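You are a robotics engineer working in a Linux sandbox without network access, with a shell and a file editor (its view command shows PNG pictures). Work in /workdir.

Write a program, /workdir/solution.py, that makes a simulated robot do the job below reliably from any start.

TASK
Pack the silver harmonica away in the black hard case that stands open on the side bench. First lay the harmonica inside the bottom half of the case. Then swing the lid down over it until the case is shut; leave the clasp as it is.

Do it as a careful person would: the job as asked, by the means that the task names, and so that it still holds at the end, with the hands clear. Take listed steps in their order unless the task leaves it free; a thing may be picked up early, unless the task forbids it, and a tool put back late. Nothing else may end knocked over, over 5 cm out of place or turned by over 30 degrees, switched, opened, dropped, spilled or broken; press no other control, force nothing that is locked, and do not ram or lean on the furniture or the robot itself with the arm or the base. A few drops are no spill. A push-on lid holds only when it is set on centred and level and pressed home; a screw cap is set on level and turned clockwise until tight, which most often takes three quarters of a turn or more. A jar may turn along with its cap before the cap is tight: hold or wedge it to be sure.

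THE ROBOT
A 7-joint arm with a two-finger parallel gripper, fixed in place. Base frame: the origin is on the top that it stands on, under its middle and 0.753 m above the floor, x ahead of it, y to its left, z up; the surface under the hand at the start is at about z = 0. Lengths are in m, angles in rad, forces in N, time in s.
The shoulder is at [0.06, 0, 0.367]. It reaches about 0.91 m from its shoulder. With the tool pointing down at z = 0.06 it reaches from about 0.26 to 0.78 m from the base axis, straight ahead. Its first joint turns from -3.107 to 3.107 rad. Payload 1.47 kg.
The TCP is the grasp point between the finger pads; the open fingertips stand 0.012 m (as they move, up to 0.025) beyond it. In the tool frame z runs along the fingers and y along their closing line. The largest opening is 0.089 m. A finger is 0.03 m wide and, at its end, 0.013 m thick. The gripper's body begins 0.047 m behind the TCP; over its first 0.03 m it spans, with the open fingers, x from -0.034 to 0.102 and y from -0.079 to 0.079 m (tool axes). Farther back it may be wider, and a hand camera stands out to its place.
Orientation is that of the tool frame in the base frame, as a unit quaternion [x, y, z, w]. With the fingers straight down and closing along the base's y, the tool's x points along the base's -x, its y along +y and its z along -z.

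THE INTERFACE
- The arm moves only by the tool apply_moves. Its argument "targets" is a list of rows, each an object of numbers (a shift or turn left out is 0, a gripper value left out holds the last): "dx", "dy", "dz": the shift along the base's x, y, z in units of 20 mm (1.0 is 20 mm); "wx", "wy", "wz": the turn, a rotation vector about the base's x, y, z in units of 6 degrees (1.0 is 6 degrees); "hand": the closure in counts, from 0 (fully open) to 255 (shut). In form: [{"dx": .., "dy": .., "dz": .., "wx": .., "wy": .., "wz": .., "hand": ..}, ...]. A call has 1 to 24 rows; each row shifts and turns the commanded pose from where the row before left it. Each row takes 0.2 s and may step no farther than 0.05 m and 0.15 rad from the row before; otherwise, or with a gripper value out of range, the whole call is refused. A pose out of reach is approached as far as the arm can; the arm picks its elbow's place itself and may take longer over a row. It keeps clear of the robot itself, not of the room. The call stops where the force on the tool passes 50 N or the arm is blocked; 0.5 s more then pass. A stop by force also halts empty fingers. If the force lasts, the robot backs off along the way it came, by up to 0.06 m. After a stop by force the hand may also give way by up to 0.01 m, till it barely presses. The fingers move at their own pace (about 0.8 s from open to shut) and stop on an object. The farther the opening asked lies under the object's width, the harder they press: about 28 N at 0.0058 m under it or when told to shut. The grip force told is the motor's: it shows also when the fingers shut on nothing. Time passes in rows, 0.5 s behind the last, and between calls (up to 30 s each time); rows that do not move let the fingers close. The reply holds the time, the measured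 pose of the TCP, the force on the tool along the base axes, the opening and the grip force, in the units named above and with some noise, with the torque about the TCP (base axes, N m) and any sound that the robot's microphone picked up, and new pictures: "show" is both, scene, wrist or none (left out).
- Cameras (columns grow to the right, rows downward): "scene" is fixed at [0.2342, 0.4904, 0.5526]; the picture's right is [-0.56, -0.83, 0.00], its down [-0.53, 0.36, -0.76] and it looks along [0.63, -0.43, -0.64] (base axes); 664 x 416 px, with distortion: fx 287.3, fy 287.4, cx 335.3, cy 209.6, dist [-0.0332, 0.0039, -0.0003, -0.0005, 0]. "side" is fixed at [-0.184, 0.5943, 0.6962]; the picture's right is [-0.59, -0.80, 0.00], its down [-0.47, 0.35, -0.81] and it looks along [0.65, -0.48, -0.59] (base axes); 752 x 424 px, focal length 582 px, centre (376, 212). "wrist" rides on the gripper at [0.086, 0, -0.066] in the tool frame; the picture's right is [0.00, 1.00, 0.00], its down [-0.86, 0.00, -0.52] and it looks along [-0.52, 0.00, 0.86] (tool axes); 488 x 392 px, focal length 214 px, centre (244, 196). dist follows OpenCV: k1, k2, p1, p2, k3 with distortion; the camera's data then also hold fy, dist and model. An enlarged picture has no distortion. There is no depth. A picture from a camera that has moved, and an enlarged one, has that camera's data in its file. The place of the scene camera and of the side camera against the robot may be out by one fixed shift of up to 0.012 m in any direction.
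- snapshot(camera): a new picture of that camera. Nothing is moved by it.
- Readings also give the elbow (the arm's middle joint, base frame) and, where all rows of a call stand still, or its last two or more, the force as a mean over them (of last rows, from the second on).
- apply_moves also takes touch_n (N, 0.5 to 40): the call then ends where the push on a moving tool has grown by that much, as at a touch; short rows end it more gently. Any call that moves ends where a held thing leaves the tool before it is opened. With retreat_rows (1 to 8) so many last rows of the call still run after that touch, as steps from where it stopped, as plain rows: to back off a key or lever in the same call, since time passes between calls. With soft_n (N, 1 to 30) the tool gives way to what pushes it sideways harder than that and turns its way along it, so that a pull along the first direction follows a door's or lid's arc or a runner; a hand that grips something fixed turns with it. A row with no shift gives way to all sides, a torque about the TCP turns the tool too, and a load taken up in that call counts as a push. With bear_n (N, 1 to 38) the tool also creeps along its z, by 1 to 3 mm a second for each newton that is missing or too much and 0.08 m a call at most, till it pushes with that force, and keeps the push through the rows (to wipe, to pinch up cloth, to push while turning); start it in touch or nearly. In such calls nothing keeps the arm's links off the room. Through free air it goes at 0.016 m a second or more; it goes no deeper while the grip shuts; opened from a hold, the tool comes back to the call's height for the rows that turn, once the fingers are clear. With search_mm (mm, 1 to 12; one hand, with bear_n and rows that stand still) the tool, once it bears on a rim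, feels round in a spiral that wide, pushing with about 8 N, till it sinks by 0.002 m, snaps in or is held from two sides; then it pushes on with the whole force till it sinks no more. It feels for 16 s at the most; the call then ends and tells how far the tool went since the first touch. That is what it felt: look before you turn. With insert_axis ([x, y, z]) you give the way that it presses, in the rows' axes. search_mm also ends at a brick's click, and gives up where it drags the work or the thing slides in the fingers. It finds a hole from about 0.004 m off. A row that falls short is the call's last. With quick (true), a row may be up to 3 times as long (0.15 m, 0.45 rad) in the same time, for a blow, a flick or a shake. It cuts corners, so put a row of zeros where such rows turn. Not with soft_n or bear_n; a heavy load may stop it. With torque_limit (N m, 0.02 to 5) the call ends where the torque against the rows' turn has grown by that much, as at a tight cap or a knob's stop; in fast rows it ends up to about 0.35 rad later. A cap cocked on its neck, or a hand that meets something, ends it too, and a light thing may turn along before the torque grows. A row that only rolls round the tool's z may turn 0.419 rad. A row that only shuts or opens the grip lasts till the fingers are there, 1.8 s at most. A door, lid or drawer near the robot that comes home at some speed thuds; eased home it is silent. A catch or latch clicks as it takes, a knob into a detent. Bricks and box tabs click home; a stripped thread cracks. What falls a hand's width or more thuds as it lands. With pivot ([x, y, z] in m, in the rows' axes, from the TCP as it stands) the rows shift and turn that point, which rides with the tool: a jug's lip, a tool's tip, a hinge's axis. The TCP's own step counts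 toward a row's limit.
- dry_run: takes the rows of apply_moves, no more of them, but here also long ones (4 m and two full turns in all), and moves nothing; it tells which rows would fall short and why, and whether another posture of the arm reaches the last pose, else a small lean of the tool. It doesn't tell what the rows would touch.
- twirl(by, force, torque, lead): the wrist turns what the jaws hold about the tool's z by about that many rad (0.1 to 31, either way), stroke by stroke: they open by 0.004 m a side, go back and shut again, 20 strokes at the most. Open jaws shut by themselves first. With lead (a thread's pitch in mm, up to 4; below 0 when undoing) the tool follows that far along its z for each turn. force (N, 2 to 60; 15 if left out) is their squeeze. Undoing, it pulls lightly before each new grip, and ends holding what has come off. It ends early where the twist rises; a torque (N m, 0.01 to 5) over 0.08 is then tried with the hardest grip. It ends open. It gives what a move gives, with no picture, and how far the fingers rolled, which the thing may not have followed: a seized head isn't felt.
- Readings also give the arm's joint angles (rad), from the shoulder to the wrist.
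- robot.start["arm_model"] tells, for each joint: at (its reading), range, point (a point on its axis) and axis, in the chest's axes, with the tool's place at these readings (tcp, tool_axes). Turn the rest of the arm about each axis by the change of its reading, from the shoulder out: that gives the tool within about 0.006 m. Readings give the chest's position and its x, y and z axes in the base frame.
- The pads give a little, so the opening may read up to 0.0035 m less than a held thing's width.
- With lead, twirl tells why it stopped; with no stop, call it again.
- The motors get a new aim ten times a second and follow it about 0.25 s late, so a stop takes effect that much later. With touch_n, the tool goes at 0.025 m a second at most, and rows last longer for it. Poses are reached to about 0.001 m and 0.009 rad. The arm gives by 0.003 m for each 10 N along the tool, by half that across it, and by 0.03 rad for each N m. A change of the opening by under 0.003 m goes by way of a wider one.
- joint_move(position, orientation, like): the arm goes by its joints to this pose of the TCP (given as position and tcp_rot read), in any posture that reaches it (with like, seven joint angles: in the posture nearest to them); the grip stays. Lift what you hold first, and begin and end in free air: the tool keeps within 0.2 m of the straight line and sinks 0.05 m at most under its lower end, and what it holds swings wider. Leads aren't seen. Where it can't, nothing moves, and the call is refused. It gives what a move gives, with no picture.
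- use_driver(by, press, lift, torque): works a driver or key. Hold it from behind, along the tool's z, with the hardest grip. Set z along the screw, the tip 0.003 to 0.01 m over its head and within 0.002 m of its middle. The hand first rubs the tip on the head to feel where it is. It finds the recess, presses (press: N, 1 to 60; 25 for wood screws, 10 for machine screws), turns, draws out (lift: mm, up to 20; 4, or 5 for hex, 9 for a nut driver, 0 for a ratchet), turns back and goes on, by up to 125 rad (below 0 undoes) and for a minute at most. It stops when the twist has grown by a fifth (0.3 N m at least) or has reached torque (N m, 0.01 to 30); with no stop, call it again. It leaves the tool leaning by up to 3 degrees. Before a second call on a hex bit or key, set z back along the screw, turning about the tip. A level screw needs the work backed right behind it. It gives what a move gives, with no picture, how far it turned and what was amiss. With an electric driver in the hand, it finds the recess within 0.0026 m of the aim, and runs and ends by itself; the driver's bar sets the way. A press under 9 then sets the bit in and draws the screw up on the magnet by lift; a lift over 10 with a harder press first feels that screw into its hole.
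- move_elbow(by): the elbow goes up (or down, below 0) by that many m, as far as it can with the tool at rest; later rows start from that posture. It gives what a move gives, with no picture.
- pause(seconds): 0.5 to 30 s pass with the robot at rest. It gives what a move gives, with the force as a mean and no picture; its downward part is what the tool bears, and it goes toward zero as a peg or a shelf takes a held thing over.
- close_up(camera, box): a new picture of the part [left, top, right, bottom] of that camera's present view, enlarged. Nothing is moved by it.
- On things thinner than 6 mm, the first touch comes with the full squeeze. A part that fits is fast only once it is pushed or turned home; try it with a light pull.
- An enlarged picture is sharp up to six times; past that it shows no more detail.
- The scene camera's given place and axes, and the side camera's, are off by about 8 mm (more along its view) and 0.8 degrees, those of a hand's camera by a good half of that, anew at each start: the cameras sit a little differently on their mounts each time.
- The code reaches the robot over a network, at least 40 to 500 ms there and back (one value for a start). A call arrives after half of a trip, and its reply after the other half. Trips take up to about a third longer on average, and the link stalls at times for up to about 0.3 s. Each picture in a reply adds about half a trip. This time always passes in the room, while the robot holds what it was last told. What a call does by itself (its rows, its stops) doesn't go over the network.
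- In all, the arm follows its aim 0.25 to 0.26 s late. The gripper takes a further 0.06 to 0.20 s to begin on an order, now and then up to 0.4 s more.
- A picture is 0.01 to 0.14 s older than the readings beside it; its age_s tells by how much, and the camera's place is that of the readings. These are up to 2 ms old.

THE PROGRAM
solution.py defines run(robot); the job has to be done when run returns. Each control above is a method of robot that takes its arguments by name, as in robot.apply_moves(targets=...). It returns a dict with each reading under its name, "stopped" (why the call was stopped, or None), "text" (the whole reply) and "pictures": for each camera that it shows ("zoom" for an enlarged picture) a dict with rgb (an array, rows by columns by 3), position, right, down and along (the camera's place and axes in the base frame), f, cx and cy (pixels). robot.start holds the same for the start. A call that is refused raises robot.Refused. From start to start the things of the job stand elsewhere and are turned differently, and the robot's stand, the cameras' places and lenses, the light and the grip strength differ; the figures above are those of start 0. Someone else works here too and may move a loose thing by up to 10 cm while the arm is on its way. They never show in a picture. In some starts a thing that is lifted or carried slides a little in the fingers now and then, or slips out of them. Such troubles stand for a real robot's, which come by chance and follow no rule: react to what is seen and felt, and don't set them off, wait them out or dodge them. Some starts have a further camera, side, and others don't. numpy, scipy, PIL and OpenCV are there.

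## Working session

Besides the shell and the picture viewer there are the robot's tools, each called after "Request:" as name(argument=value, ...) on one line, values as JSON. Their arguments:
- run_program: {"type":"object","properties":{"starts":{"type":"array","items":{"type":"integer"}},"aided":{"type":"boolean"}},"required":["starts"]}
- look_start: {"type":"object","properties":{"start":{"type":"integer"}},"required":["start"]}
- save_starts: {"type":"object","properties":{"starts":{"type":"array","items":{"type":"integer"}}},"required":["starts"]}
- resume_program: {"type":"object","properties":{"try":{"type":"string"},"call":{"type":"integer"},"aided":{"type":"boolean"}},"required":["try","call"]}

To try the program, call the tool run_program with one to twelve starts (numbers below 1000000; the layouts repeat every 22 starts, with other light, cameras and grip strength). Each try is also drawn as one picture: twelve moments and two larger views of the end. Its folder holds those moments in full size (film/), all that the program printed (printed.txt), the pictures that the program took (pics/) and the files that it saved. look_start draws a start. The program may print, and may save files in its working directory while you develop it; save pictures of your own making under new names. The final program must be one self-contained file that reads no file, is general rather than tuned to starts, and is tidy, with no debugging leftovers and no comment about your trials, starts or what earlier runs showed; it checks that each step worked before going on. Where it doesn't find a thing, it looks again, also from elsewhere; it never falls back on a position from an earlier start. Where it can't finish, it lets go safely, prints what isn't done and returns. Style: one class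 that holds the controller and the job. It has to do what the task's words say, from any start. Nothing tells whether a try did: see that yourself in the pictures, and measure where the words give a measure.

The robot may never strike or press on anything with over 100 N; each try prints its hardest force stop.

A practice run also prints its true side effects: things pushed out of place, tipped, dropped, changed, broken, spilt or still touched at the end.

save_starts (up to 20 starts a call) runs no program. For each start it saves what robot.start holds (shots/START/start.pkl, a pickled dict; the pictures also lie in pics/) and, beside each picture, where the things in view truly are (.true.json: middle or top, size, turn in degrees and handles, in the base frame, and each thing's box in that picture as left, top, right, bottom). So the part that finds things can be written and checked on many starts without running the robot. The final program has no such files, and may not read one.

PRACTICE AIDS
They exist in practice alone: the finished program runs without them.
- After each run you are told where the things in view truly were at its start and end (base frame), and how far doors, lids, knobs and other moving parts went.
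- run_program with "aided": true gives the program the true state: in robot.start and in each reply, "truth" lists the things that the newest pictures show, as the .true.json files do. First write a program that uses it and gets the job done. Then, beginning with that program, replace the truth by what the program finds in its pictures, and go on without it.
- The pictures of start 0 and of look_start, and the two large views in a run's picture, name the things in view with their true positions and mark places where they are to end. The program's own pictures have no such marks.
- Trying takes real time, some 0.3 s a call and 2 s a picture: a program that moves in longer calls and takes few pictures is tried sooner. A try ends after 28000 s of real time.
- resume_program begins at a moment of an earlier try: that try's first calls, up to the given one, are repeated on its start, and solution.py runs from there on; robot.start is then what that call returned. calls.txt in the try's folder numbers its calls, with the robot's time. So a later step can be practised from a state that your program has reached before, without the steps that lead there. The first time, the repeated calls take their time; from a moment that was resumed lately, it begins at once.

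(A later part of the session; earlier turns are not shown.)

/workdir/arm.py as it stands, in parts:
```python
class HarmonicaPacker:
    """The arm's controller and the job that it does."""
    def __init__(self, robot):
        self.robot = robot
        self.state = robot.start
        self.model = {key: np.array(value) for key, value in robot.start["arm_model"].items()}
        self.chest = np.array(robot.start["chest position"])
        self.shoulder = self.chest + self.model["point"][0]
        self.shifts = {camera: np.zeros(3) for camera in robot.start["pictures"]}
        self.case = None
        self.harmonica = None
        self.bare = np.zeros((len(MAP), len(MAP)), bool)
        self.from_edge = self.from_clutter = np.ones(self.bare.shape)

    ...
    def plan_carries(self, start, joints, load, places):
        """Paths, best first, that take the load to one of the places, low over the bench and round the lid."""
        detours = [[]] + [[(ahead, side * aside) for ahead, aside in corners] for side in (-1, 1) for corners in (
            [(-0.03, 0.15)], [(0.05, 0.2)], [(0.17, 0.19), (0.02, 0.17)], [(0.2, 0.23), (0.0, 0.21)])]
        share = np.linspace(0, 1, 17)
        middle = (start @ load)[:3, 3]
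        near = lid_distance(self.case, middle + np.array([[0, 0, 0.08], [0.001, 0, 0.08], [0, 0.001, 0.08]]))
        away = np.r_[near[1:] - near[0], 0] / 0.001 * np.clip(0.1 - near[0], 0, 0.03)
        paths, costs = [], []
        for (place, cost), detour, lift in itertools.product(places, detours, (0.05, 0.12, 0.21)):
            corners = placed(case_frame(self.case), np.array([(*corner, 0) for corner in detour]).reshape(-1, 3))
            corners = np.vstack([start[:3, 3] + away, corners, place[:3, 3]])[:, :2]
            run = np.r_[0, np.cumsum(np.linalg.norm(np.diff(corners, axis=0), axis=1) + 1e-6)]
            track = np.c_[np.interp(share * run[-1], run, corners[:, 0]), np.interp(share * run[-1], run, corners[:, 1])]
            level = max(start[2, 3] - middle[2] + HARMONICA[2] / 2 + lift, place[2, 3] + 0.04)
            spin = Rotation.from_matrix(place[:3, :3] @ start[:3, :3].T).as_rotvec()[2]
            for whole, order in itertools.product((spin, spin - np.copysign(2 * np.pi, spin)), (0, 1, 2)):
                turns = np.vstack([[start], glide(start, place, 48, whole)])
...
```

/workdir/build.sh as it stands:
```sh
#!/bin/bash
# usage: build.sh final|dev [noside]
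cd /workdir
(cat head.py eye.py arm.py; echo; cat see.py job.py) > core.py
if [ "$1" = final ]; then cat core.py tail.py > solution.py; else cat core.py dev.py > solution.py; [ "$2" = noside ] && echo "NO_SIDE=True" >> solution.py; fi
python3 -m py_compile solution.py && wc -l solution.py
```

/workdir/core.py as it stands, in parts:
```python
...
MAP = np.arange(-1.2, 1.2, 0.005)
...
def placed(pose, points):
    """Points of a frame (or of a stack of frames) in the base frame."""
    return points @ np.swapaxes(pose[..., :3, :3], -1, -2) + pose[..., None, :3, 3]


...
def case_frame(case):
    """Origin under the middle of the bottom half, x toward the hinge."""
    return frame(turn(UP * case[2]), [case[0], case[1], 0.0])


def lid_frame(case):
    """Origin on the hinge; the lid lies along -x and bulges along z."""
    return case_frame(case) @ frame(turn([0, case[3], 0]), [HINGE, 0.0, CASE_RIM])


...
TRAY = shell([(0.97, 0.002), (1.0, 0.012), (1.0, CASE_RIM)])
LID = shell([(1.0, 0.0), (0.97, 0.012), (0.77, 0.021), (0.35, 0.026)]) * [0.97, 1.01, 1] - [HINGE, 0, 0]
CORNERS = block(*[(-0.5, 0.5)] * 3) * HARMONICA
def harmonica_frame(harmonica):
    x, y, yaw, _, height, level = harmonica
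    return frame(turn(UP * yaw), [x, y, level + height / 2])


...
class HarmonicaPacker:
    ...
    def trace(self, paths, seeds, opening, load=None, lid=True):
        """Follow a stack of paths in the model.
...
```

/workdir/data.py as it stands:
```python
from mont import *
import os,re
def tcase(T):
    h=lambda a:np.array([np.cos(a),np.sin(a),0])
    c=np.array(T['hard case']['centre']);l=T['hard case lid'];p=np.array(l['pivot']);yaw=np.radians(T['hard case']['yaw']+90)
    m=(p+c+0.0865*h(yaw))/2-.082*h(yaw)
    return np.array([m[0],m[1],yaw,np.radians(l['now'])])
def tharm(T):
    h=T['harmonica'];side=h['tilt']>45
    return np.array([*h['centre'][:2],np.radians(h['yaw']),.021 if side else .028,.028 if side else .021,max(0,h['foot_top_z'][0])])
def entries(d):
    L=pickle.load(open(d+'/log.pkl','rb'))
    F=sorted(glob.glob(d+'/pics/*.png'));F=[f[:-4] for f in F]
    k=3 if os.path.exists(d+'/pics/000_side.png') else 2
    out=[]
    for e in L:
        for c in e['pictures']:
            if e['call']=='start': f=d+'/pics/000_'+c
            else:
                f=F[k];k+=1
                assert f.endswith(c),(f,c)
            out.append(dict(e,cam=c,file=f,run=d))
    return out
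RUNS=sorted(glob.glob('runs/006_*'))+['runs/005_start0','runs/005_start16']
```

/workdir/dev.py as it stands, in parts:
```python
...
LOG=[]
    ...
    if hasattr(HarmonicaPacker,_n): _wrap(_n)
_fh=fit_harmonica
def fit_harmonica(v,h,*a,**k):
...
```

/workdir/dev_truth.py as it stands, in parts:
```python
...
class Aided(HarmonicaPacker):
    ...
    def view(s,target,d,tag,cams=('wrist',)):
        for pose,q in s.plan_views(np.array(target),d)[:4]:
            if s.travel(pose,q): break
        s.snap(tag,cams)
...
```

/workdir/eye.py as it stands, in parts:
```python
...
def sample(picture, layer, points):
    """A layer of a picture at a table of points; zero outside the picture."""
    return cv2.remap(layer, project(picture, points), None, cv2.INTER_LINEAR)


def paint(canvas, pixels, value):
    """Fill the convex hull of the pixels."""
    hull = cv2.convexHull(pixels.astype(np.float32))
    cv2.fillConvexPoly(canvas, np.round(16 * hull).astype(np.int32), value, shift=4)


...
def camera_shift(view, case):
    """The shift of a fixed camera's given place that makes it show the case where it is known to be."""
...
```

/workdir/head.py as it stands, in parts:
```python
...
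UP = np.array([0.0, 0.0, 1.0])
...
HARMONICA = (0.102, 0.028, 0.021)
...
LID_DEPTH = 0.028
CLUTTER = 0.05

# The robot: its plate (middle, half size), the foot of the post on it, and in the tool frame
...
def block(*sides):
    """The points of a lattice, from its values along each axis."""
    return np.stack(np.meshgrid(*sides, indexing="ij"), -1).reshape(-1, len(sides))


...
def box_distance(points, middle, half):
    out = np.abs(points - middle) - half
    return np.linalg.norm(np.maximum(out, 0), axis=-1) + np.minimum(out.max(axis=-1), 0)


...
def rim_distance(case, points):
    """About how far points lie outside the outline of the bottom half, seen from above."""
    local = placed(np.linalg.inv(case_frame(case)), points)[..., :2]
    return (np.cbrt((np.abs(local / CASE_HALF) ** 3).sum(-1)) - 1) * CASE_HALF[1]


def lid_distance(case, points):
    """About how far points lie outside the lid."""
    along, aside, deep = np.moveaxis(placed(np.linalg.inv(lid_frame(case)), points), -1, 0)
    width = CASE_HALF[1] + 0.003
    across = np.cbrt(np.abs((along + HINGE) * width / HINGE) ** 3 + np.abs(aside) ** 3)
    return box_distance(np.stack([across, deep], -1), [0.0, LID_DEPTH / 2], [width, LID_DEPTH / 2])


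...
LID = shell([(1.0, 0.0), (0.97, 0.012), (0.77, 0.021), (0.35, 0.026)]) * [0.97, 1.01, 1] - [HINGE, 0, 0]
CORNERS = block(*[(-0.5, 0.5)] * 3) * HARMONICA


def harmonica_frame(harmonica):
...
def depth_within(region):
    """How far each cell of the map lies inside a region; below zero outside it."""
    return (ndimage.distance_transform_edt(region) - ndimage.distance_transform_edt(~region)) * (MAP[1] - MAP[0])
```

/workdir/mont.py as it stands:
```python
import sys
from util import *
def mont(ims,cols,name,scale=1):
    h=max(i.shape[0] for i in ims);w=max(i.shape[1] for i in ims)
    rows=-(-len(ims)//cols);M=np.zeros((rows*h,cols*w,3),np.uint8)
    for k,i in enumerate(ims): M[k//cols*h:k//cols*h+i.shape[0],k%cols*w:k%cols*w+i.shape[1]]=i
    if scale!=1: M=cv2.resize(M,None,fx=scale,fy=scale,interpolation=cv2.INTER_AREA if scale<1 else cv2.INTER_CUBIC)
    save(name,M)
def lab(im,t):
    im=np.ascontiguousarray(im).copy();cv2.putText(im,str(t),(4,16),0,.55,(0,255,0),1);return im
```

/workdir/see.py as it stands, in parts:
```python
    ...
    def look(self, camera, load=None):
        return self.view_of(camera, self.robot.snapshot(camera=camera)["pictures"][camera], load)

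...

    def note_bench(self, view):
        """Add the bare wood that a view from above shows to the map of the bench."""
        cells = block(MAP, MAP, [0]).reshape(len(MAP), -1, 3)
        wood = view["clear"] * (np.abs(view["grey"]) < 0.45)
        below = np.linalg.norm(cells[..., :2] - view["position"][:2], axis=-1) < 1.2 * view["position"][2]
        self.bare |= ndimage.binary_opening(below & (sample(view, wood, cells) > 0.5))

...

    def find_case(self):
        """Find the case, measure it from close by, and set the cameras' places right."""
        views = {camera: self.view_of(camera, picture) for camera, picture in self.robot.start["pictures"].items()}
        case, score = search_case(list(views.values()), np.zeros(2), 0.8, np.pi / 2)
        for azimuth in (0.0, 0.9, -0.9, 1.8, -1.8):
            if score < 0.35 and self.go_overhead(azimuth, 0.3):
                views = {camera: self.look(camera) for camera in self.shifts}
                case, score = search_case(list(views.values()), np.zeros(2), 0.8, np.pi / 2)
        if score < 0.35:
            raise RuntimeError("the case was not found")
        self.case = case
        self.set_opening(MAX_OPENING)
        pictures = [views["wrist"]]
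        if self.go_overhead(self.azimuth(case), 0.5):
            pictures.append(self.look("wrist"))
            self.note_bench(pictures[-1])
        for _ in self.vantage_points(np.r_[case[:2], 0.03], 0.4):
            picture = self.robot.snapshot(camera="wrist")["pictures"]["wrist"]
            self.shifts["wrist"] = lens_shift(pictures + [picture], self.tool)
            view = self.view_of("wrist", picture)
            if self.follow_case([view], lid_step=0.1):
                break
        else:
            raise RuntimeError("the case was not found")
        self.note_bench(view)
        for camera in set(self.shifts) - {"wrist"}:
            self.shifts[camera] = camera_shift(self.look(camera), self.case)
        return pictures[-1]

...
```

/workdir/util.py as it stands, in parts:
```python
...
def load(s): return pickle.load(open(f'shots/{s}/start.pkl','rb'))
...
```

Request:
run_program(starts=[100,101,102])

```text
start 100: the program ran to its end; ended at 125 s after 64 calls; force stops 0; side effects: none; picture: runs/007_start100/film.png
truly, at the start (base frame, m): harmonica middle [0.56, -0.573, 0.011], turned 81.0 degrees; hard case middle [0.204, -0.175, 0.01], turned 169.0 degrees; hard case lid middle [0.185, -0.275, 0.103], turned to 90.0 degrees (shut 0.0, open 110.0); clap pad middle [0.232, -0.525, 0.035], slid to -0.0 (shut 0.0, open 0.002); hat pad middle [0.261, -0.561, 0.035], slid to -0.0 (shut 0.0, open 0.002); snare pad middle [0.29, -0.596, 0.035], slid to -0.0 (shut 0.0, open 0.002); start button middle [0.171, -0.56, 0.034], slid to -0.0 (shut 0.0, open 0.002); tempo knob middle [0.193, -0.591, 0.039], turned to 135.0 degrees (shut 0.0, open 270.0); record button middle [0.112, -0.439, 0.032], slid to -0.0 (shut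 0.0, open 0.002); drum machine middle [0.247, -0.601, 0.017], turned 129.0 degrees; kick pad middle [0.319, -0.632, 0.035], slid to -0.0 (shut 0.0, open 0.002); play button middle [0.071, -0.411, 0.032], slid to -0.0 (shut 0.0, open 0.002); drum machine power switch middle [0.293, -0.664, 0.035], slid to 0.0 (shut 0.0, open 0.011); field recorder middle [0.078, -0.445, 0.015], turned 146.0 degrees; orange usb stick middle [0.409, -0.638, 0.004], turned 135.0 degrees; microphone plug middle [0.027, -0.572, 0.009], turned -75.0 degrees
truly, at the end (base frame, m): harmonica middle [0.203, -0.181, 0.017], turned 20.0 degrees; hard case middle [0.204, -0.175, 0.01], turned 169.0 degrees; hard case lid middle [0.204, -0.179, 0.034], turned to -0.0 degrees (shut 0.0, open 110.0); hard case clasp middle [0.205, -0.087, 0.023], slid to 0.016 (shut 0.0, open 0.016); recorder power switch middle [0.111, -0.407, 0.033], slid to 0.0 (shut 0.0, open 0.011); recorder phantom power button middle [0.092, -0.425, 0.032], slid to -0.0 (shut 0.0, open 0.002); record button middle [0.112, -0.439, 0.032], slid to -0.0 (shut 0.0, open 0.002); play button middle [0.071, -0.411, 0.032], slid to -0.0 (shut 0.0, open 0.002); headphone plug middle [0.016, -0.313, 0.006], turned -45.0 degrees; field recorder middle [0.078, -0.445, 0.015], turned 146.0 degrees; clap pad middle [0.232, -0.525, 0.035], slid to -0.0 (shut 0.0, open 0.002)
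truly, parts that move: hard case lid turns from 0 (shut) to 110 (open) degrees: 90 at the start, -0 to 90 on the way, -0 at the end; clap pad slides from 0 (shut) to 2 (open) mm: -0 at the start, -0 to -0 on the way, -0 at the end; hat pad slides from 0 (shut) to 2 (open) mm: -0 at the start, -0 to -0 on the way, -0 at the end; snare pad slides from 0 (shut) to 2 (open) mm: -0 at the start, -0 to -0 on the way, -0 at the end; start button slides from 0 (shut) to 2 (open) mm: -0 at the start, -0 to -0 on the way, -0 at the end; tempo knob turns from 0 (shut) to 270 (open) degrees: 135 at the start, 135 to 135 on the way, 135 at the end; record button slides from 0 (shut) to 2 (open) mm: -0 at the start, -0 to -0 on the way, -0 at the end; kick pad slides from 0 (shut) to 2 (open) mm: -0 at the start, -0 to -0 on the way, -0 at the end
The harmonica is in the case, and the lid is shut.

start 101: the program ran to its end; ended at 126 s after 69 calls; force stops 0; side effects: none; picture: runs/007_start101/film.png
truly, at the start (base frame, m): harmonica middle [0.407, 0.491, 0.011], turned 135.0 degrees; hard case middle [0.274, 0.195, 0.01], turned -128.0 degrees; hard case lid middle [0.353, 0.133, 0.103], turned to 90.0 degrees (shut 0.0, open 110.0); hard case clasp middle [0.196, 0.236, 0.023], slid to 0.016 (shut 0.0, open 0.016)
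truly, at the end (base frame, m): harmonica middle [0.281, 0.203, 0.017], turned 173.0 degrees; hard case middle [0.274, 0.195, 0.01], turned -128.0 degrees; hard case lid middle [0.276, 0.194, 0.034], turned to -0.0 degrees (shut 0.0, open 110.0); hard case clasp middle [0.195, 0.236, 0.023], slid to 0.016 (shut 0.0, open 0.016); record button middle [0.403, 0.077, 0.032], slid to -0.0 (shut 0.0, open 0.002); clap pad middle [0.489, 0.197, 0.035], slid to -0.0 (shut 0.0, open 0.002); recorder phantom power button middle [0.389, 0.056, 0.032], slid to -0.0 (shut 0.0, open 0.002); play button middle [0.375, 0.036, 0.032], slid to -0.0 (shut 0.0, open 0.002); hat pad middle [0.525, 0.226, 0.035], slid to -0.0 (shut 0.0, open 0.002); start button middle [0.525, 0.135, 0.034], slid to -0.0 (shut 0.0, open 0.002); field recorder middle [0.41, 0.043, 0.015], turned -124.0 degrees; tempo knob middle [0.556, 0.158, 0.039], turned to 135.0 degrees (shut 0.0, open 270.0); snare pad middle [0.561, 0.255, 0.035], slid to -0.0 (shut 0.0, open 0.002); drum machine middle [0.566, 0.212, 0.017], turned -141.0 degrees; headphone plug middle [0.278, -0.019, 0.006], turned 45.0 degrees; kick pad middle [0.597, 0.284, 0.035], slid to -0.0 (shut 0.0, open 0.002)
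truly, parts that move: hard case lid turns from 0 (shut) to 110 (open) degrees: 90 at the start, -0 to 90 on the way, -0 at the end; hard case clasp slides from 0 (shut) to 16 (open) mm: 16 at the start, 16 to 16 on the way, 16 at the end; record button slides from 0 (shut) to 2 (open) mm: -0 at the start, -0 to -0 on the way, -0 at the end; clap pad slides from 0 (shut) to 2 (open) mm: -0 at the start, -0 to -0 on the way, -0 at the end; play button slides from 0 (shut) to 2 (open) mm: -0 at the start, -0 to -0 on the way, -0 at the end; hat pad slides from 0 (shut) to 2 (open) mm: -0 at the start, -0 to -0 on the way, -0 at the end; start button slides from 0 (shut) to 2 (open) mm: -0 at the start, -0 to -0 on the way, -0 at the end; tempo knob turns from 0 (shut) to 270 (open) degrees: 135 at the start, 135 to 135 on the way, 135 at the end
The harmonica is in the case, and the lid is shut.

start 102: the program ran to its end; ended at 117 s after 65 calls; force stops 0; side effects: none; picture: runs/007_start102/film.png
truly, at the start (base frame, m): harmonica middle [0.479, 0.367, 0.011], turned 42.0 degrees; hard case middle [0.202, 0.248, 0.01], turned -116.0 degrees; hard case lid middle [0.293, 0.204, 0.103], turned to 90.0 degrees (shut 0.0, open 110.0)
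truly, at the end (base frame, m): harmonica middle [0.207, 0.258, 0.017], turned 173.0 degrees; hard case middle [0.204, 0.248, 0.01], turned -114.0 degrees; hard case lid middle [0.207, 0.247, 0.034], turned to -0.0 degrees (shut 0.0, open 110.0); hard case clasp middle [0.118, 0.269, 0.023], slid to 0.016 (shut 0.0, open 0.016); recorder power switch middle [0.407, 0.111, 0.033], slid to 0.0 (shut 0.0, open 0.011); record button middle [0.439, 0.113, 0.032], slid to -0.0 (shut 0.0, open 0.002); recorder phantom power button middle [0.425, 0.092, 0.032], slid to -0.0 (shut 0.0, open 0.002); play button middle [0.411, 0.071, 0.032], slid to -0.0 (shut 0.0, open 0.002); clap pad middle [0.525, 0.232, 0.035], slid to -0.0 (shut 0.0, open 0.002); headphone plug middle [0.313, 0.016, 0.006], turned 45.0 degrees; field recorder middle [0.445, 0.078, 0.015], turned -124.0 degrees
truly, parts that move: hard case lid turns from 0 (shut) to 110 (open) degrees: 90 at the start, -0 to 90 on the way, -0 at the end; hard case clasp slides from 0 (shut) to 16 (open) mm: 16 at the start, 16 to 16 on the way, 16 at the end; record button slides from 0 (shut) to 2 (open) mm: -0 at the start, -0 to -0 on the way, -0 at the end; recorder phantom power button slides from 0 (shut) to 2 (open) mm: -0 at the start, -0 to -0 on the way, -0 at the end; play button slides from 0 (shut) to 2 (open) mm: -0 at the start, -0 to -0 on the way, -0 at the end; clap pad slides from 0 (shut) to 2 (open) mm: -0 at the start, -0 to -0 on the way, -0 at the end; hat pad slides from 0 (shut) to 2 (open) mm: -0 at the start, -0 to -0 on the way, -0 at the end; snare pad slides from 0 (shut) to 2 (open) mm: -0 at the start, -0 to -0 on the way, -0 at the end
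The harmonica is in the case, and the lid is shut.
```

View /workdir/runs/007_start100/film.png

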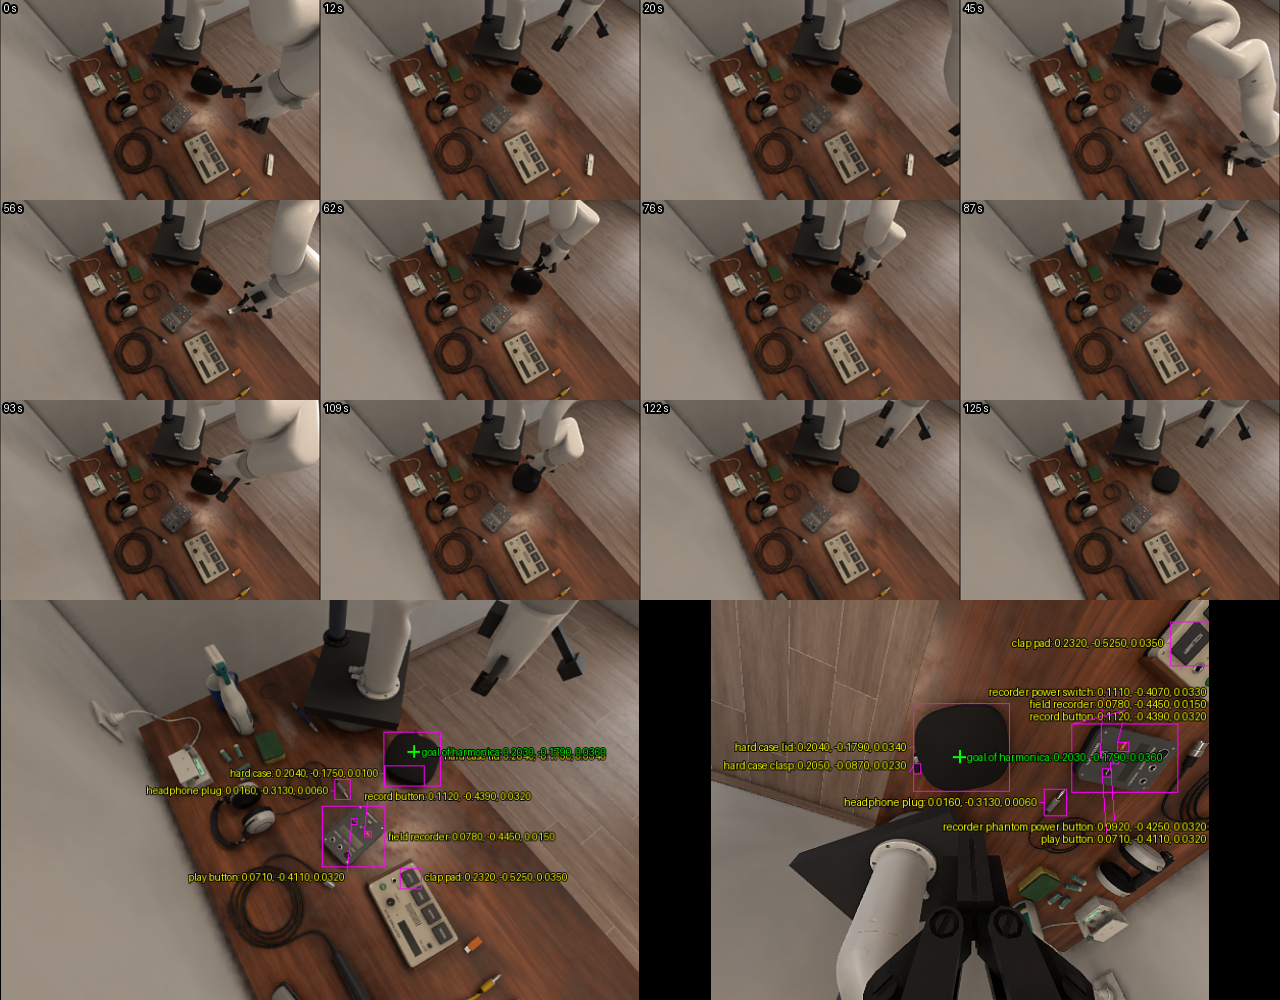

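```bash
cd /workdir && cut -c1-175 runs/007_start100/trace.txt | grep -v '  pic' ; cat > maps.py <<'E'
import sys,re
from data import *
exec(open('core.py').read())
ims=[]
for d in sys.argv[1:]:
    L=[e for e in pickle.load(open(d+'/log.pkl','rb')) if e['tag']=='map'][-1]
    n=len(MAP);bare=np.unpackbits(L['bare'])[:n*n].reshape(n,n)
    im=np.zeros((n,n,3),np.uint8);im[L['edge']>0]=(90,90,90);im[bare>0]=(140,80,50);im[L['clutter']<0]=(220,220,0)
    im=cv2.resize(im,None,fx=2,fy=2,interpolation=0);px=lambda p:np.round((np.array(p)[...,1::-1]-MAP[0])/.0025).astype(np.int32)
    T=open(d+'/trace.txt').read()
    for m in re.finditer(r'>> inspect True C (\[.*?\]) H (\[.*?\])',T):
        c,h=np.array(eval(m[1])),np.array(eval(m[2]))
        cv2.polylines(im,[cv2.convexHull(px(placed(harmonica_frame(h),CORNERS)))],True,(255,255,255),1)
    cv2.polylines(im,[cv2.convexHull(px(placed(case_frame(c),TRAY))),cv2.convexHull(px(placed(lid_frame(c),LID)))],True,(0,255,0),1)
    for e in pickle.load(open(d+'/log.pkl','rb')):
        if e['tag']=='path': cv2.polylines(im,[px(e['track'])],False,(0,255,255) if e['track'][5,2]<.09 else (255,0,255),1)
    u=px((c[:2]+0)*1.0+.15*c[:2]/np.linalg.norm(c[:2]));im=np.pad(im,((240,240),(240,240),(0,0)))[u[1]:u[1]+480,u[0]:u[0]+480]
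    ims.append(lab(im[::-1,::-1],d[5:]))
mont(ims,4,'m1')
E
python3 maps.py runs/007*
```

```text
0 start start t0 [0.2648, -0.4597, 0.3226] F [-1.0, -0.9, -0.4] w 0.0889 [-1.1, 0.1, -0.0, 1.9, 0.0, 1.1, 2.0]
1 find_case apply t4 [0.2648, -0.4597, 0.3226] F [0.0, -0.3, 0.0] w 0.0889 [-1.1, 0.1, -0.0, 1.9, 0.0, 1.1, 2.0]
2 find_case joint t7 [0.3565, -0.3732, 0.4935] F [-0.7, 0.3, 0.2] w 0.0889 [-0.9, -0.5, -0.0, 2.3, -0.0, 0.6, 0.0]
3 find_case apply t8 [0.3562, -0.3731, 0.4947] F [-1.3, -0.5, -0.5] w 0.0889 [-0.9, -0.5, -0.0, 2.3, -0.0, 0.6, 0.0]
5 find_case joint t11 [0.2405, -0.1892, 0.3414] F [-0.1, 0.1, 0.4] w 0.0889 [-0.8, -0.8, -0.0, 2.6, -0.0, 1.3, -0.4]
6 find_case apply t12 [0.2407, -0.1907, 0.3414] F [0.1, 0.6, 0.4] w 0.0889 [-0.8, -0.8, -0.0, 2.6, -0.0, 1.3, -0.4]
   agree 0.87 [0.2041, -0.1801, 4.541, 1.5684]
   agree 0.87 [0.2041, -0.1801, 4.541, 1.5684]
>> follow_case True C [0.2041, -0.1801, 4.541, 1.5684] H None
>> find_case view C [0.2041, -0.1801, 4.541, 1.5684] H None
>> shifts {'scene': '[-0.0011, 0.009, 0.0035]', 'wrist': '[-0.0052, -0.0044, 0.006]', 'side': '[0.0066, -0.009, -0.0029]'}
   fit sight_harmonica ([0.5596, -0.5804, 1.4033, 0.028, 0.021, 0.0], 0.950)
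   fit sight_harmonica ([0.2317, -0.6933, 2.3484, 0.028, 0.021, 0.0], 0.701)
   fit sight_harmonica ([0.0721, -0.9112, 1.3429, 0.028, 0.021, 0.0], 0.627)
>> sight_harmonica (([0.5596, -0.5804, 1.4033, 0.028, 0.021, 0.0], 0.950), ([0.2317, -0.6933, 2.3484, 0.028, 0.021, 0.0], 0.701), ([0.0721, -0.9112, 1.3429, 0.028, 0.021, 0.0]
10 inspect joint t20 [0.5189, -0.5339, 0.2595] F [-0.1, -0.3, -0.5] w 0.0889 [-0.8, 0.6, -0.0, 1.5, 0.0, 0.7, -0.0]
11 inspect apply t21 [0.5186, -0.5324, 0.2602] F [0.2, 0.4, 0.6] w 0.0889 [-0.8, 0.6, -0.0, 1.5, 0.0, 0.7, -0.0]
   fit sight_harmonica ([0.5593, -0.5734, 1.3996, 0.028, 0.021, 0.0], 0.966)
>> sight_harmonica (([0.5593, -0.5734, 1.3996, 0.028, 0.021, 0.0], 0.966), ([0.5564, -0.5108, 1.9413, 0.028, 0.021, 0.0], 0.268), ([0.5366, -0.4303, 1.116, 0.028, 0.021, 0.0],
   fit inspect ([0.5595, -0.5743, 1.3968, 0.028, 0.021, 0.0], 0.986)
>> inspect True C [0.2041, -0.1801, 4.541, 1.5684] H [0.5595, -0.5743, 1.3968, 0.028, 0.021, 0.0]
14 pick joint t33 [0.5642, -0.546, 0.2753] F [-1.2, 0.0, -0.8] w 0.0889 [-0.8, 1.1, 0.0, 0.6, -0.2, 1.3, -2.1]
15 pick apply t34 [0.5652, -0.5467, 0.2751] F [-0.4, 0.9, -0.6] w 0.0889 [-0.8, 1.1, 0.0, 0.6, -0.2, 1.4, -2.1]
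17 pick apply t36 [0.5652, -0.5467, 0.2751] F [-0.4, 0.2, -0.2] w 0.0519 [-0.8, 1.1, 0.0, 0.6, -0.2, 1.4, -2.1]
18 pick apply t38 [0.5638, -0.5461, 0.1607] F [-0.1, -0.3, 0.6] w 0.0519 [-0.8, 1.1, 0.0, 0.9, -0.3, 1.0, -2.0]
   fit watch_harmonica ([0.5608, -0.5724, 1.4008, 0.028, 0.021, 0.0], 0.980)
>> watch_harmonica True C [0.2041, -0.1801, 4.541, 1.5684] H [0.5608, -0.5724, 1.4008, 0.028, 0.021, 0.0]
20 pick apply t41 [0.5659, -0.5438, 0.0712] F [0.3, 0.5, 0.0] w 0.0519 [-0.8, 1.3, 0.0, 0.8, -0.3, 0.9, -2.0]
   fit watch_harmonica ([0.5605, -0.5712, 1.4109, 0.028, 0.021, 0.0], 0.975)
>> watch_harmonica True C [0.2041, -0.1801, 4.541, 1.5684] H [0.5605, -0.5712, 1.4109, 0.028, 0.021, 0.0]
22 pick apply t43 [0.5648, -0.5431, 0.0609] F [0.1, -0.6, -0.2] w 0.0519 [-0.8, 1.3, 0.0, 0.8, -0.3, 0.9, -2.0]
23 pick apply t45 [0.565, -0.5423, 0.0303] F [0.4, -0.2, -0.1] w 0.0519 [-0.8, 1.4, 0.0, 0.8, -0.3, 0.9, -2.0]
24 pick apply t47 [0.565, -0.5425, 0.0307] F [1.0, 0.9, 0.1] w 0.0281 [-0.8, 1.4, 0.0, 0.8, -0.3, 0.9, -2.0]
>> pick pose C [0.2041, -0.1801, 4.541, 1.5684] H [0.5605, -0.5712, 1.4109, 0.028, 0.021, 0.0]
26 carry apply t56 [0.3618, -0.3609, 0.1514] F [-0.8, -0.1, -0.8] w 0.0281 [-0.5, 0.3, -0.2, 2.2, -0.3, 0.7, -1.1]
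   agree 0.87 [0.2026, -0.1807, 4.5373, 1.5684]
   agree 0.87 [0.2026, -0.1807, 4.5373, 1.5684]
>> follow_case True C [0.2026, -0.1807, 4.5373, 1.5684] H [0.3373, -0.3765, 1.4109, 0.028, 0.021, 0.0]
>> case_has_moved False C [0.2041, -0.1801, 4.541, 1.5684] H [0.3373, -0.3765, 1.4109, 0.028, 0.021, 0.0]
30 carry apply t62 [0.2318, -0.1701, 0.1505] F [0.0, -0.8, -0.3] w 0.0281 [-0.4, -0.3, -0.2, 2.9, -0.4, 0.7, -0.6]
   agree 0.94 [0.2029, -0.1802, 4.5429, 1.5684]
   agree 0.94 [0.2029, -0.1802, 4.5429, 1.5684]
>> follow_case True C [0.2029, -0.1802, 4.5429, 1.5684] H [0.2045, -0.1802, 1.4109, 0.028, 0.021, 0.0]
>> case_has_moved False C [0.2041, -0.1801, 4.541, 1.5684] H [0.2045, -0.1802, 1.4109, 0.028, 0.021, 0.0]
>> carry pose C [0.2041, -0.1801, 4.541, 1.5684] H [0.2045, -0.1802, 1.4109, 0.028, 0.021, 0.0]
>> shifts {'scene': '[-0.0011, 0.009, 0.0035]', 'wrist': '[-0.0052, -0.0044, 0.006]', 'side': '[0.0066, -0.009, -0.0029]'}
34 lay_down apply t68 [0.2305, -0.1698, 0.0575] F [0.0, 0.0, -0.7] w 0.0281 [-0.5, 0.2, -0.3, 2.9, -0.7, 0.3, -0.4]
35 lay_down apply t72 [0.2317, -0.1703, 0.0369] F [-0.3, 0.5, 0.4] w 0.0281 [-0.4, 0.3, -0.3, 2.8, -0.8, 0.2, -0.3] stopped in row 13: the force on the tool changed by as much
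>> lay_down None C [0.2041, -0.1801, 4.541, 1.5684] H [0.2045, -0.1802, 1.4109, 0.028, 0.021, 0.0]
36 start apply t74 [0.2316, -0.1703, 0.0369] F [0.4, 0.2, -0.6] w 0.0452 [-0.4, 0.3, -0.3, 2.8, -0.8, 0.2, -0.3]
37 start apply t76 [0.2313, -0.1693, 0.0864] F [0.2, 0.6, 0.2] w 0.0452 [-0.5, 0.0, -0.2, 2.9, -0.6, 0.4, -0.5]
38 inspect apply t79 [0.2314, -0.1694, 0.2703] F [-0.4, 0.2, 0.4] w 0.0452 [-0.4, -0.6, -0.2, 2.8, -0.3, 1.2, -0.8]
39 inspect joint t80 [0.2478, -0.1967, 0.3318] F [-0.9, 0.2, 0.3] w 0.0452 [-0.8, -0.7, 0.0, 2.6, 0.0, 1.2, -0.4]
40 inspect apply t82 [0.2474, -0.1968, 0.3315] F [-0.5, -0.5, 1.1] w 0.0452 [-0.8, -0.7, 0.0, 2.6, 0.0, 1.2, -0.4]
   agree 0.71 [0.2033, -0.1809, 4.5352, 1.5642]
   agree 0.71 [0.2033, -0.1809, 4.5352, 1.5642]
>> follow_case True C [0.2033, -0.1809, 4.5352, 1.5642] H [0.2045, -0.1802, 1.4109, 0.028, 0.021, 0.0]
   fit sight_harmonica ([0.2049, -0.1809, 0.3627, 0.028, 0.021, 0.0065], 0.977)
>> sight_harmonica (([0.2049, -0.1809, 0.3627, 0.028, 0.021, 0.0065], 0.977), ([0.0979, -0.3966, 0.016, 0.028, 0.021, 0.0], 0.539), ([0.1813, 0.0115, 2.2436, 0.028, 0.021, 0.0
   fit inspect ([0.2062, -0.1804, 0.3618, 0.028, 0.021, 0.0065], 0.988)
>> inspect True C [0.2033, -0.1809, 4.5352, 1.5642] H [0.2062, -0.1804, 0.3618, 0.028, 0.021, 0.0065]
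43 swing_lid apply t87 [0.2474, -0.1968, 0.3315] F [-1.1, 0.2, 0.3] w 0.0 [-0.8, -0.7, 0.0, 2.6, 0.0, 1.2, -0.4]
44 swing_lid joint t91 [0.1845, -0.3266, 0.2832] F [-0.1, -0.2, 0.3] w 0.0 [-1.2, -0.0, 0.0, 2.2, -0.1, 1.4, 0.6]
45 swing_lid apply t92 [0.1856, -0.3254, 0.2821] F [-0.9, -0.9, 0.0] w 0.0 [-1.2, -0.0, 0.0, 2.2, -0.1, 1.4, 0.6]
   agree 0.84 [0.2023, -0.1796, 4.5261, 1.5642]
   agree 0.84 [0.2023, -0.1796, 4.5261, 1.5642]
>> follow_case True C [0.2023, -0.1796, 4.5261, 1.5642] H [0.2062, -0.1804, 0.3618, 0.028, 0.021, 0.0065]
>> case_has_moved False C [0.2033, -0.1809, 4.5352, 1.5642] H [0.2062, -0.1804, 0.3618, 0.028, 0.021, 0.0065]
50 swing_lid apply t100 [0.185, -0.326, 0.1699] F [0.2, 0.6, 0.1] w 0.0 [-1.1, 0.2, -0.0, 2.3, -0.1, 1.1, 0.7]
51 swing_lid apply t101 [0.1851, -0.3261, 0.1701] F [0.5, -0.1, 0.5] w 0.0 [-1.1, 0.2, -0.0, 2.3, -0.1, 1.1, 0.7]
   agree 0.83 [0.202, -0.1801, 4.535, 1.5642]
   agree 0.83 [0.202, -0.1801, 4.535, 1.5642]
>> follow_case True C [0.202, -0.1801, 4.535, 1.5642] H [0.2062, -0.1804, 0.3618, 0.028, 0.021, 0.0065]
>> case_has_moved False C [0.2033, -0.1809, 4.5352, 1.5642] H [0.2062, -0.1804, 0.3618, 0.028, 0.021, 0.0065]
55 swing_lid apply t109 [0.2174, -0.1436, 0.0983] F [0.4, -0.6, 0.0] w 0.0 [-0.9, 0.0, 0.1, 2.8, 0.1, 0.7, 0.9]
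56 swing_lid apply t110 [0.2185, -0.1375, 0.0806] F [-0.7, 0.6, 0.5] w 0.0 [-0.9, 0.1, 0.1, 2.8, 0.1, 0.6, 0.9]
57 swing_lid apply t115 [0.2181, -0.1378, 0.0689] F [-0.7, 1.0, 2.1] w 0.0 [-1.0, 0.2, 0.2, 2.8, 0.0, 0.6, 0.9] stopped in row 18: the force on the tool changed by as much as 
58 swing_lid apply t116 [0.2179, -0.1383, 0.109] F [-0.7, -0.4, -0.3] w 0.0 [-1.0, -0.0, 0.2, 2.8, 0.1, 0.8, 0.9]
>> swing_lid True C [0.2033, -0.1809, 4.5352, 1.5642] H [0.2062, -0.1804, 0.3618, 0.028, 0.021, 0.0065]
59 measure_lid apply t119 [0.1865, -0.1109, 0.2697] F [-0.2, -0.5, 0.5] w 0.0 [-1.0, -0.7, 0.2, 2.7, 0.1, 1.5, 0.9]
60 measure_lid joint t122 [0.2463, -0.1979, 0.3418] F [-0.4, 0.5, -0.3] w 0.0 [-0.8, -0.7, -0.0, 2.6, -0.0, 1.3, -0.4]
61 measure_lid apply t123 [0.2464, -0.1979, 0.3414] F [-0.5, -0.2, -0.1] w 0.0 [-0.8, -0.7, -0.0, 2.6, -0.0, 1.3, -0.4]
   agree 0.82 [0.2038, -0.1791, 4.5135, -0.0346]
   agree 0.82 [0.2038, -0.1791, 4.5135, -0.0346]
>> follow_case True C [0.2038, -0.1791, 4.5135, -0.0346] H [0.2062, -0.1804, 0.3618, 0.028, 0.021, 0.0065]
>> measure_lid None C [0.2038, -0.1791, 4.5135, -0.0346] H [0.2062, -0.1804, 0.3618, 0.028, 0.021, 0.0065]
```

View /workdir/pics/m1.png

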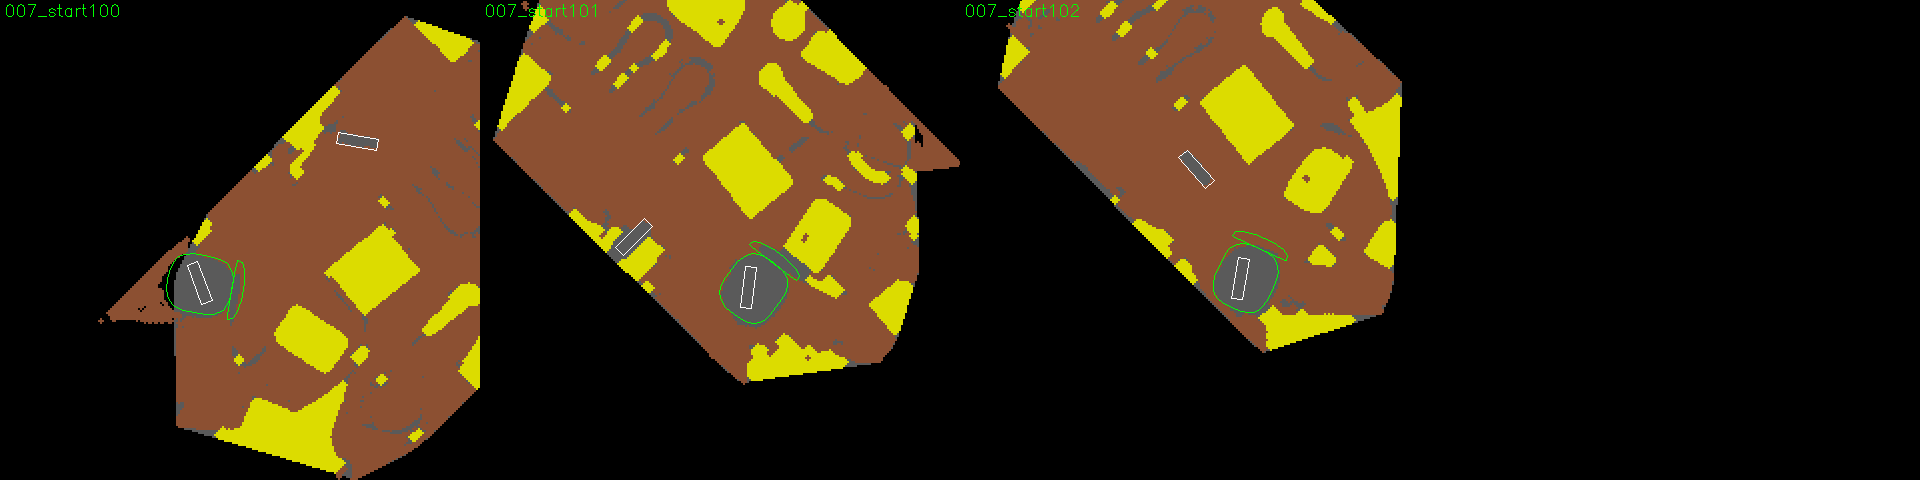

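```bash
cd /workdir && python3 - <<'E'
s=open('head.py').read()
s=s.replace("CLUTTER = 0.05\n","CLUTTER = 0.046\n")
s=s.replace("CORNERS = block(*[(-0.5, 0.5)] * 3) * HARMONICA\n","CORNERS = block(*[(-0.5, 0.5)] * 3) * HARMONICA\nCELLS = block(MAP, MAP, [0]).reshape(len(MAP), len(MAP), 3)\n")
open('head.py','w').write(s)
s=open('arm.py').read()
s=s.replace("(0.05, 0.12, 0.21)","(0.055, 0.12, 0.21)")
s=s.replace('''        self.bare = np.zeros((len(MAP), len(MAP)), bool)
''','''        self.bare = self.top = np.zeros(CELLS.shape[:2], bool)
''')
open('arm.py','w').write(s)
s=open('see.py').read()
a=s.index("    def note_bench");b=s.index("    def find_case")
s=s[:a]+'''    def note_bench(self, view, from_above=True):
        """Note where a view shows bare wood; seen from above, that is the top of the bench."""
        wood = view["clear"] * (np.abs(view["grey"]) < 0.45)
        bare = ndimage.binary_opening(sample(view, wood, CELLS) * sample(view, wood, CELLS + 0.03 * UP) > 0.5)
        self.bare = self.bare | bare
        if from_above:
            aside = np.linalg.norm(CELLS[..., :2] - view["position"][:2], axis=-1)
            self.top = self.top | (bare & (aside < 1.2 * view["position"][2]))

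    def map_bench(self):
        """Work out how far each place is from the bench's edge, and from the things that are no part of the job."""
        patches = ndimage.label(ndimage.binary_opening(self.top, iterations=2))[0]
        wood = patches == np.argmax(np.bincount(patches.ravel(), minlength=2)[1:]) + 1
        tray = rim_distance(self.case, CELLS)
        bench = np.zeros(wood.shape, np.uint8)
        paint(bench, np.argwhere(wood | (tray < -0.02) | (np.linalg.norm(CELLS, axis=-1) < 0.05))[:, ::-1], 1)
        body = placed(np.linalg.inv(harmonica_frame(self.harmonica)), CELLS)[..., :2]
        job = np.min([box_distance(body, 0.0, np.array(HARMONICA[:2]) / 2), tray,
                      lid_distance(self.case, CELLS + 0.08 * UP)], axis=0) < 0.015
        clutter = ndimage.binary_opening((bench > 0) & ~self.bare & ~job, iterations=2)
        self.from_edge, self.from_clutter = depth_within(bench > 0), depth_within(~clutter)

'''+s[b:]
s=s.replace('''            self.shifts[camera] = camera_shift(self.look(camera), self.case)
''','''            view = self.look(camera)
            self.shifts[camera] = camera_shift(view, self.case)
            self.note_bench(dict(view, position=view["position"] + self.shifts[camera]), from_above=False)
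''')
open('see.py','w').write(s)
s=open('dev.py').read()
s=s.replace("_fh=fit_harmonica","""_pc=HarmonicaPacker.plan_carries
def _pc2(s,start,joints,load,places):
    for p in _pc(s,start,joints,load,places):
        if s.robot.tag=='carry': LOG.append(dict(tag='path',pictures={},track=(p@load)[:,:3,3]))
        yield p
HarmonicaPacker.plan_carries=_pc2
_fh=fit_harmonica""")
open('dev.py','w').write(s)
E
./build.sh dev; cat > ev2.py <<'E'
import sys,re
for d in sys.argv[1:]:
    T=open(d+'/trace.txt').read().split('\n');o=[]
    for l in T:
        if 'fit watch' in l or 'fit inspect' in l or 'fit start' in l: o.append(l.split()[1][0]+l.split()[-1][1:4])
        elif 'agree' in l:
            if float(l.split()[1])<.7: o.append('ag'+l.split()[1])
        elif l.startswith('>>'):
            w=l.split()
            if w[1] in('inspect','watch_harmonica','follow_case','swing_lid') and w[2]=='False' or w[1] in('pick','carry') and w[2]=='None' or w[1]=='case_has_moved' and w[2]=='True' or w[1]=='nudge': o.append('['+w[1]+' '+w[2]+']')
            if w[1]=='measure_lid': o.append('lid'+re.search(r'C \[.*?, .*?, .*?, (.*?)\]',l)[1])
        elif 'REFUSED' in l or ' dry' in l: o.append('{'+l[:90]+'}')
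        elif 'heard' in l or 'stopped' in l or 'out of' in l:
            x=l[l.rindex(']')+1:].strip()
            if not ('the force on the tool ch' in x and l.split()[1] in('lay_down','swing_lid') and 'heard' not in x): o.append('{'+l.split()[1]+' '+x[:60]+'}')
    print(d[5:],' '.join(o))
E
```

```text
1064 solution.py
```

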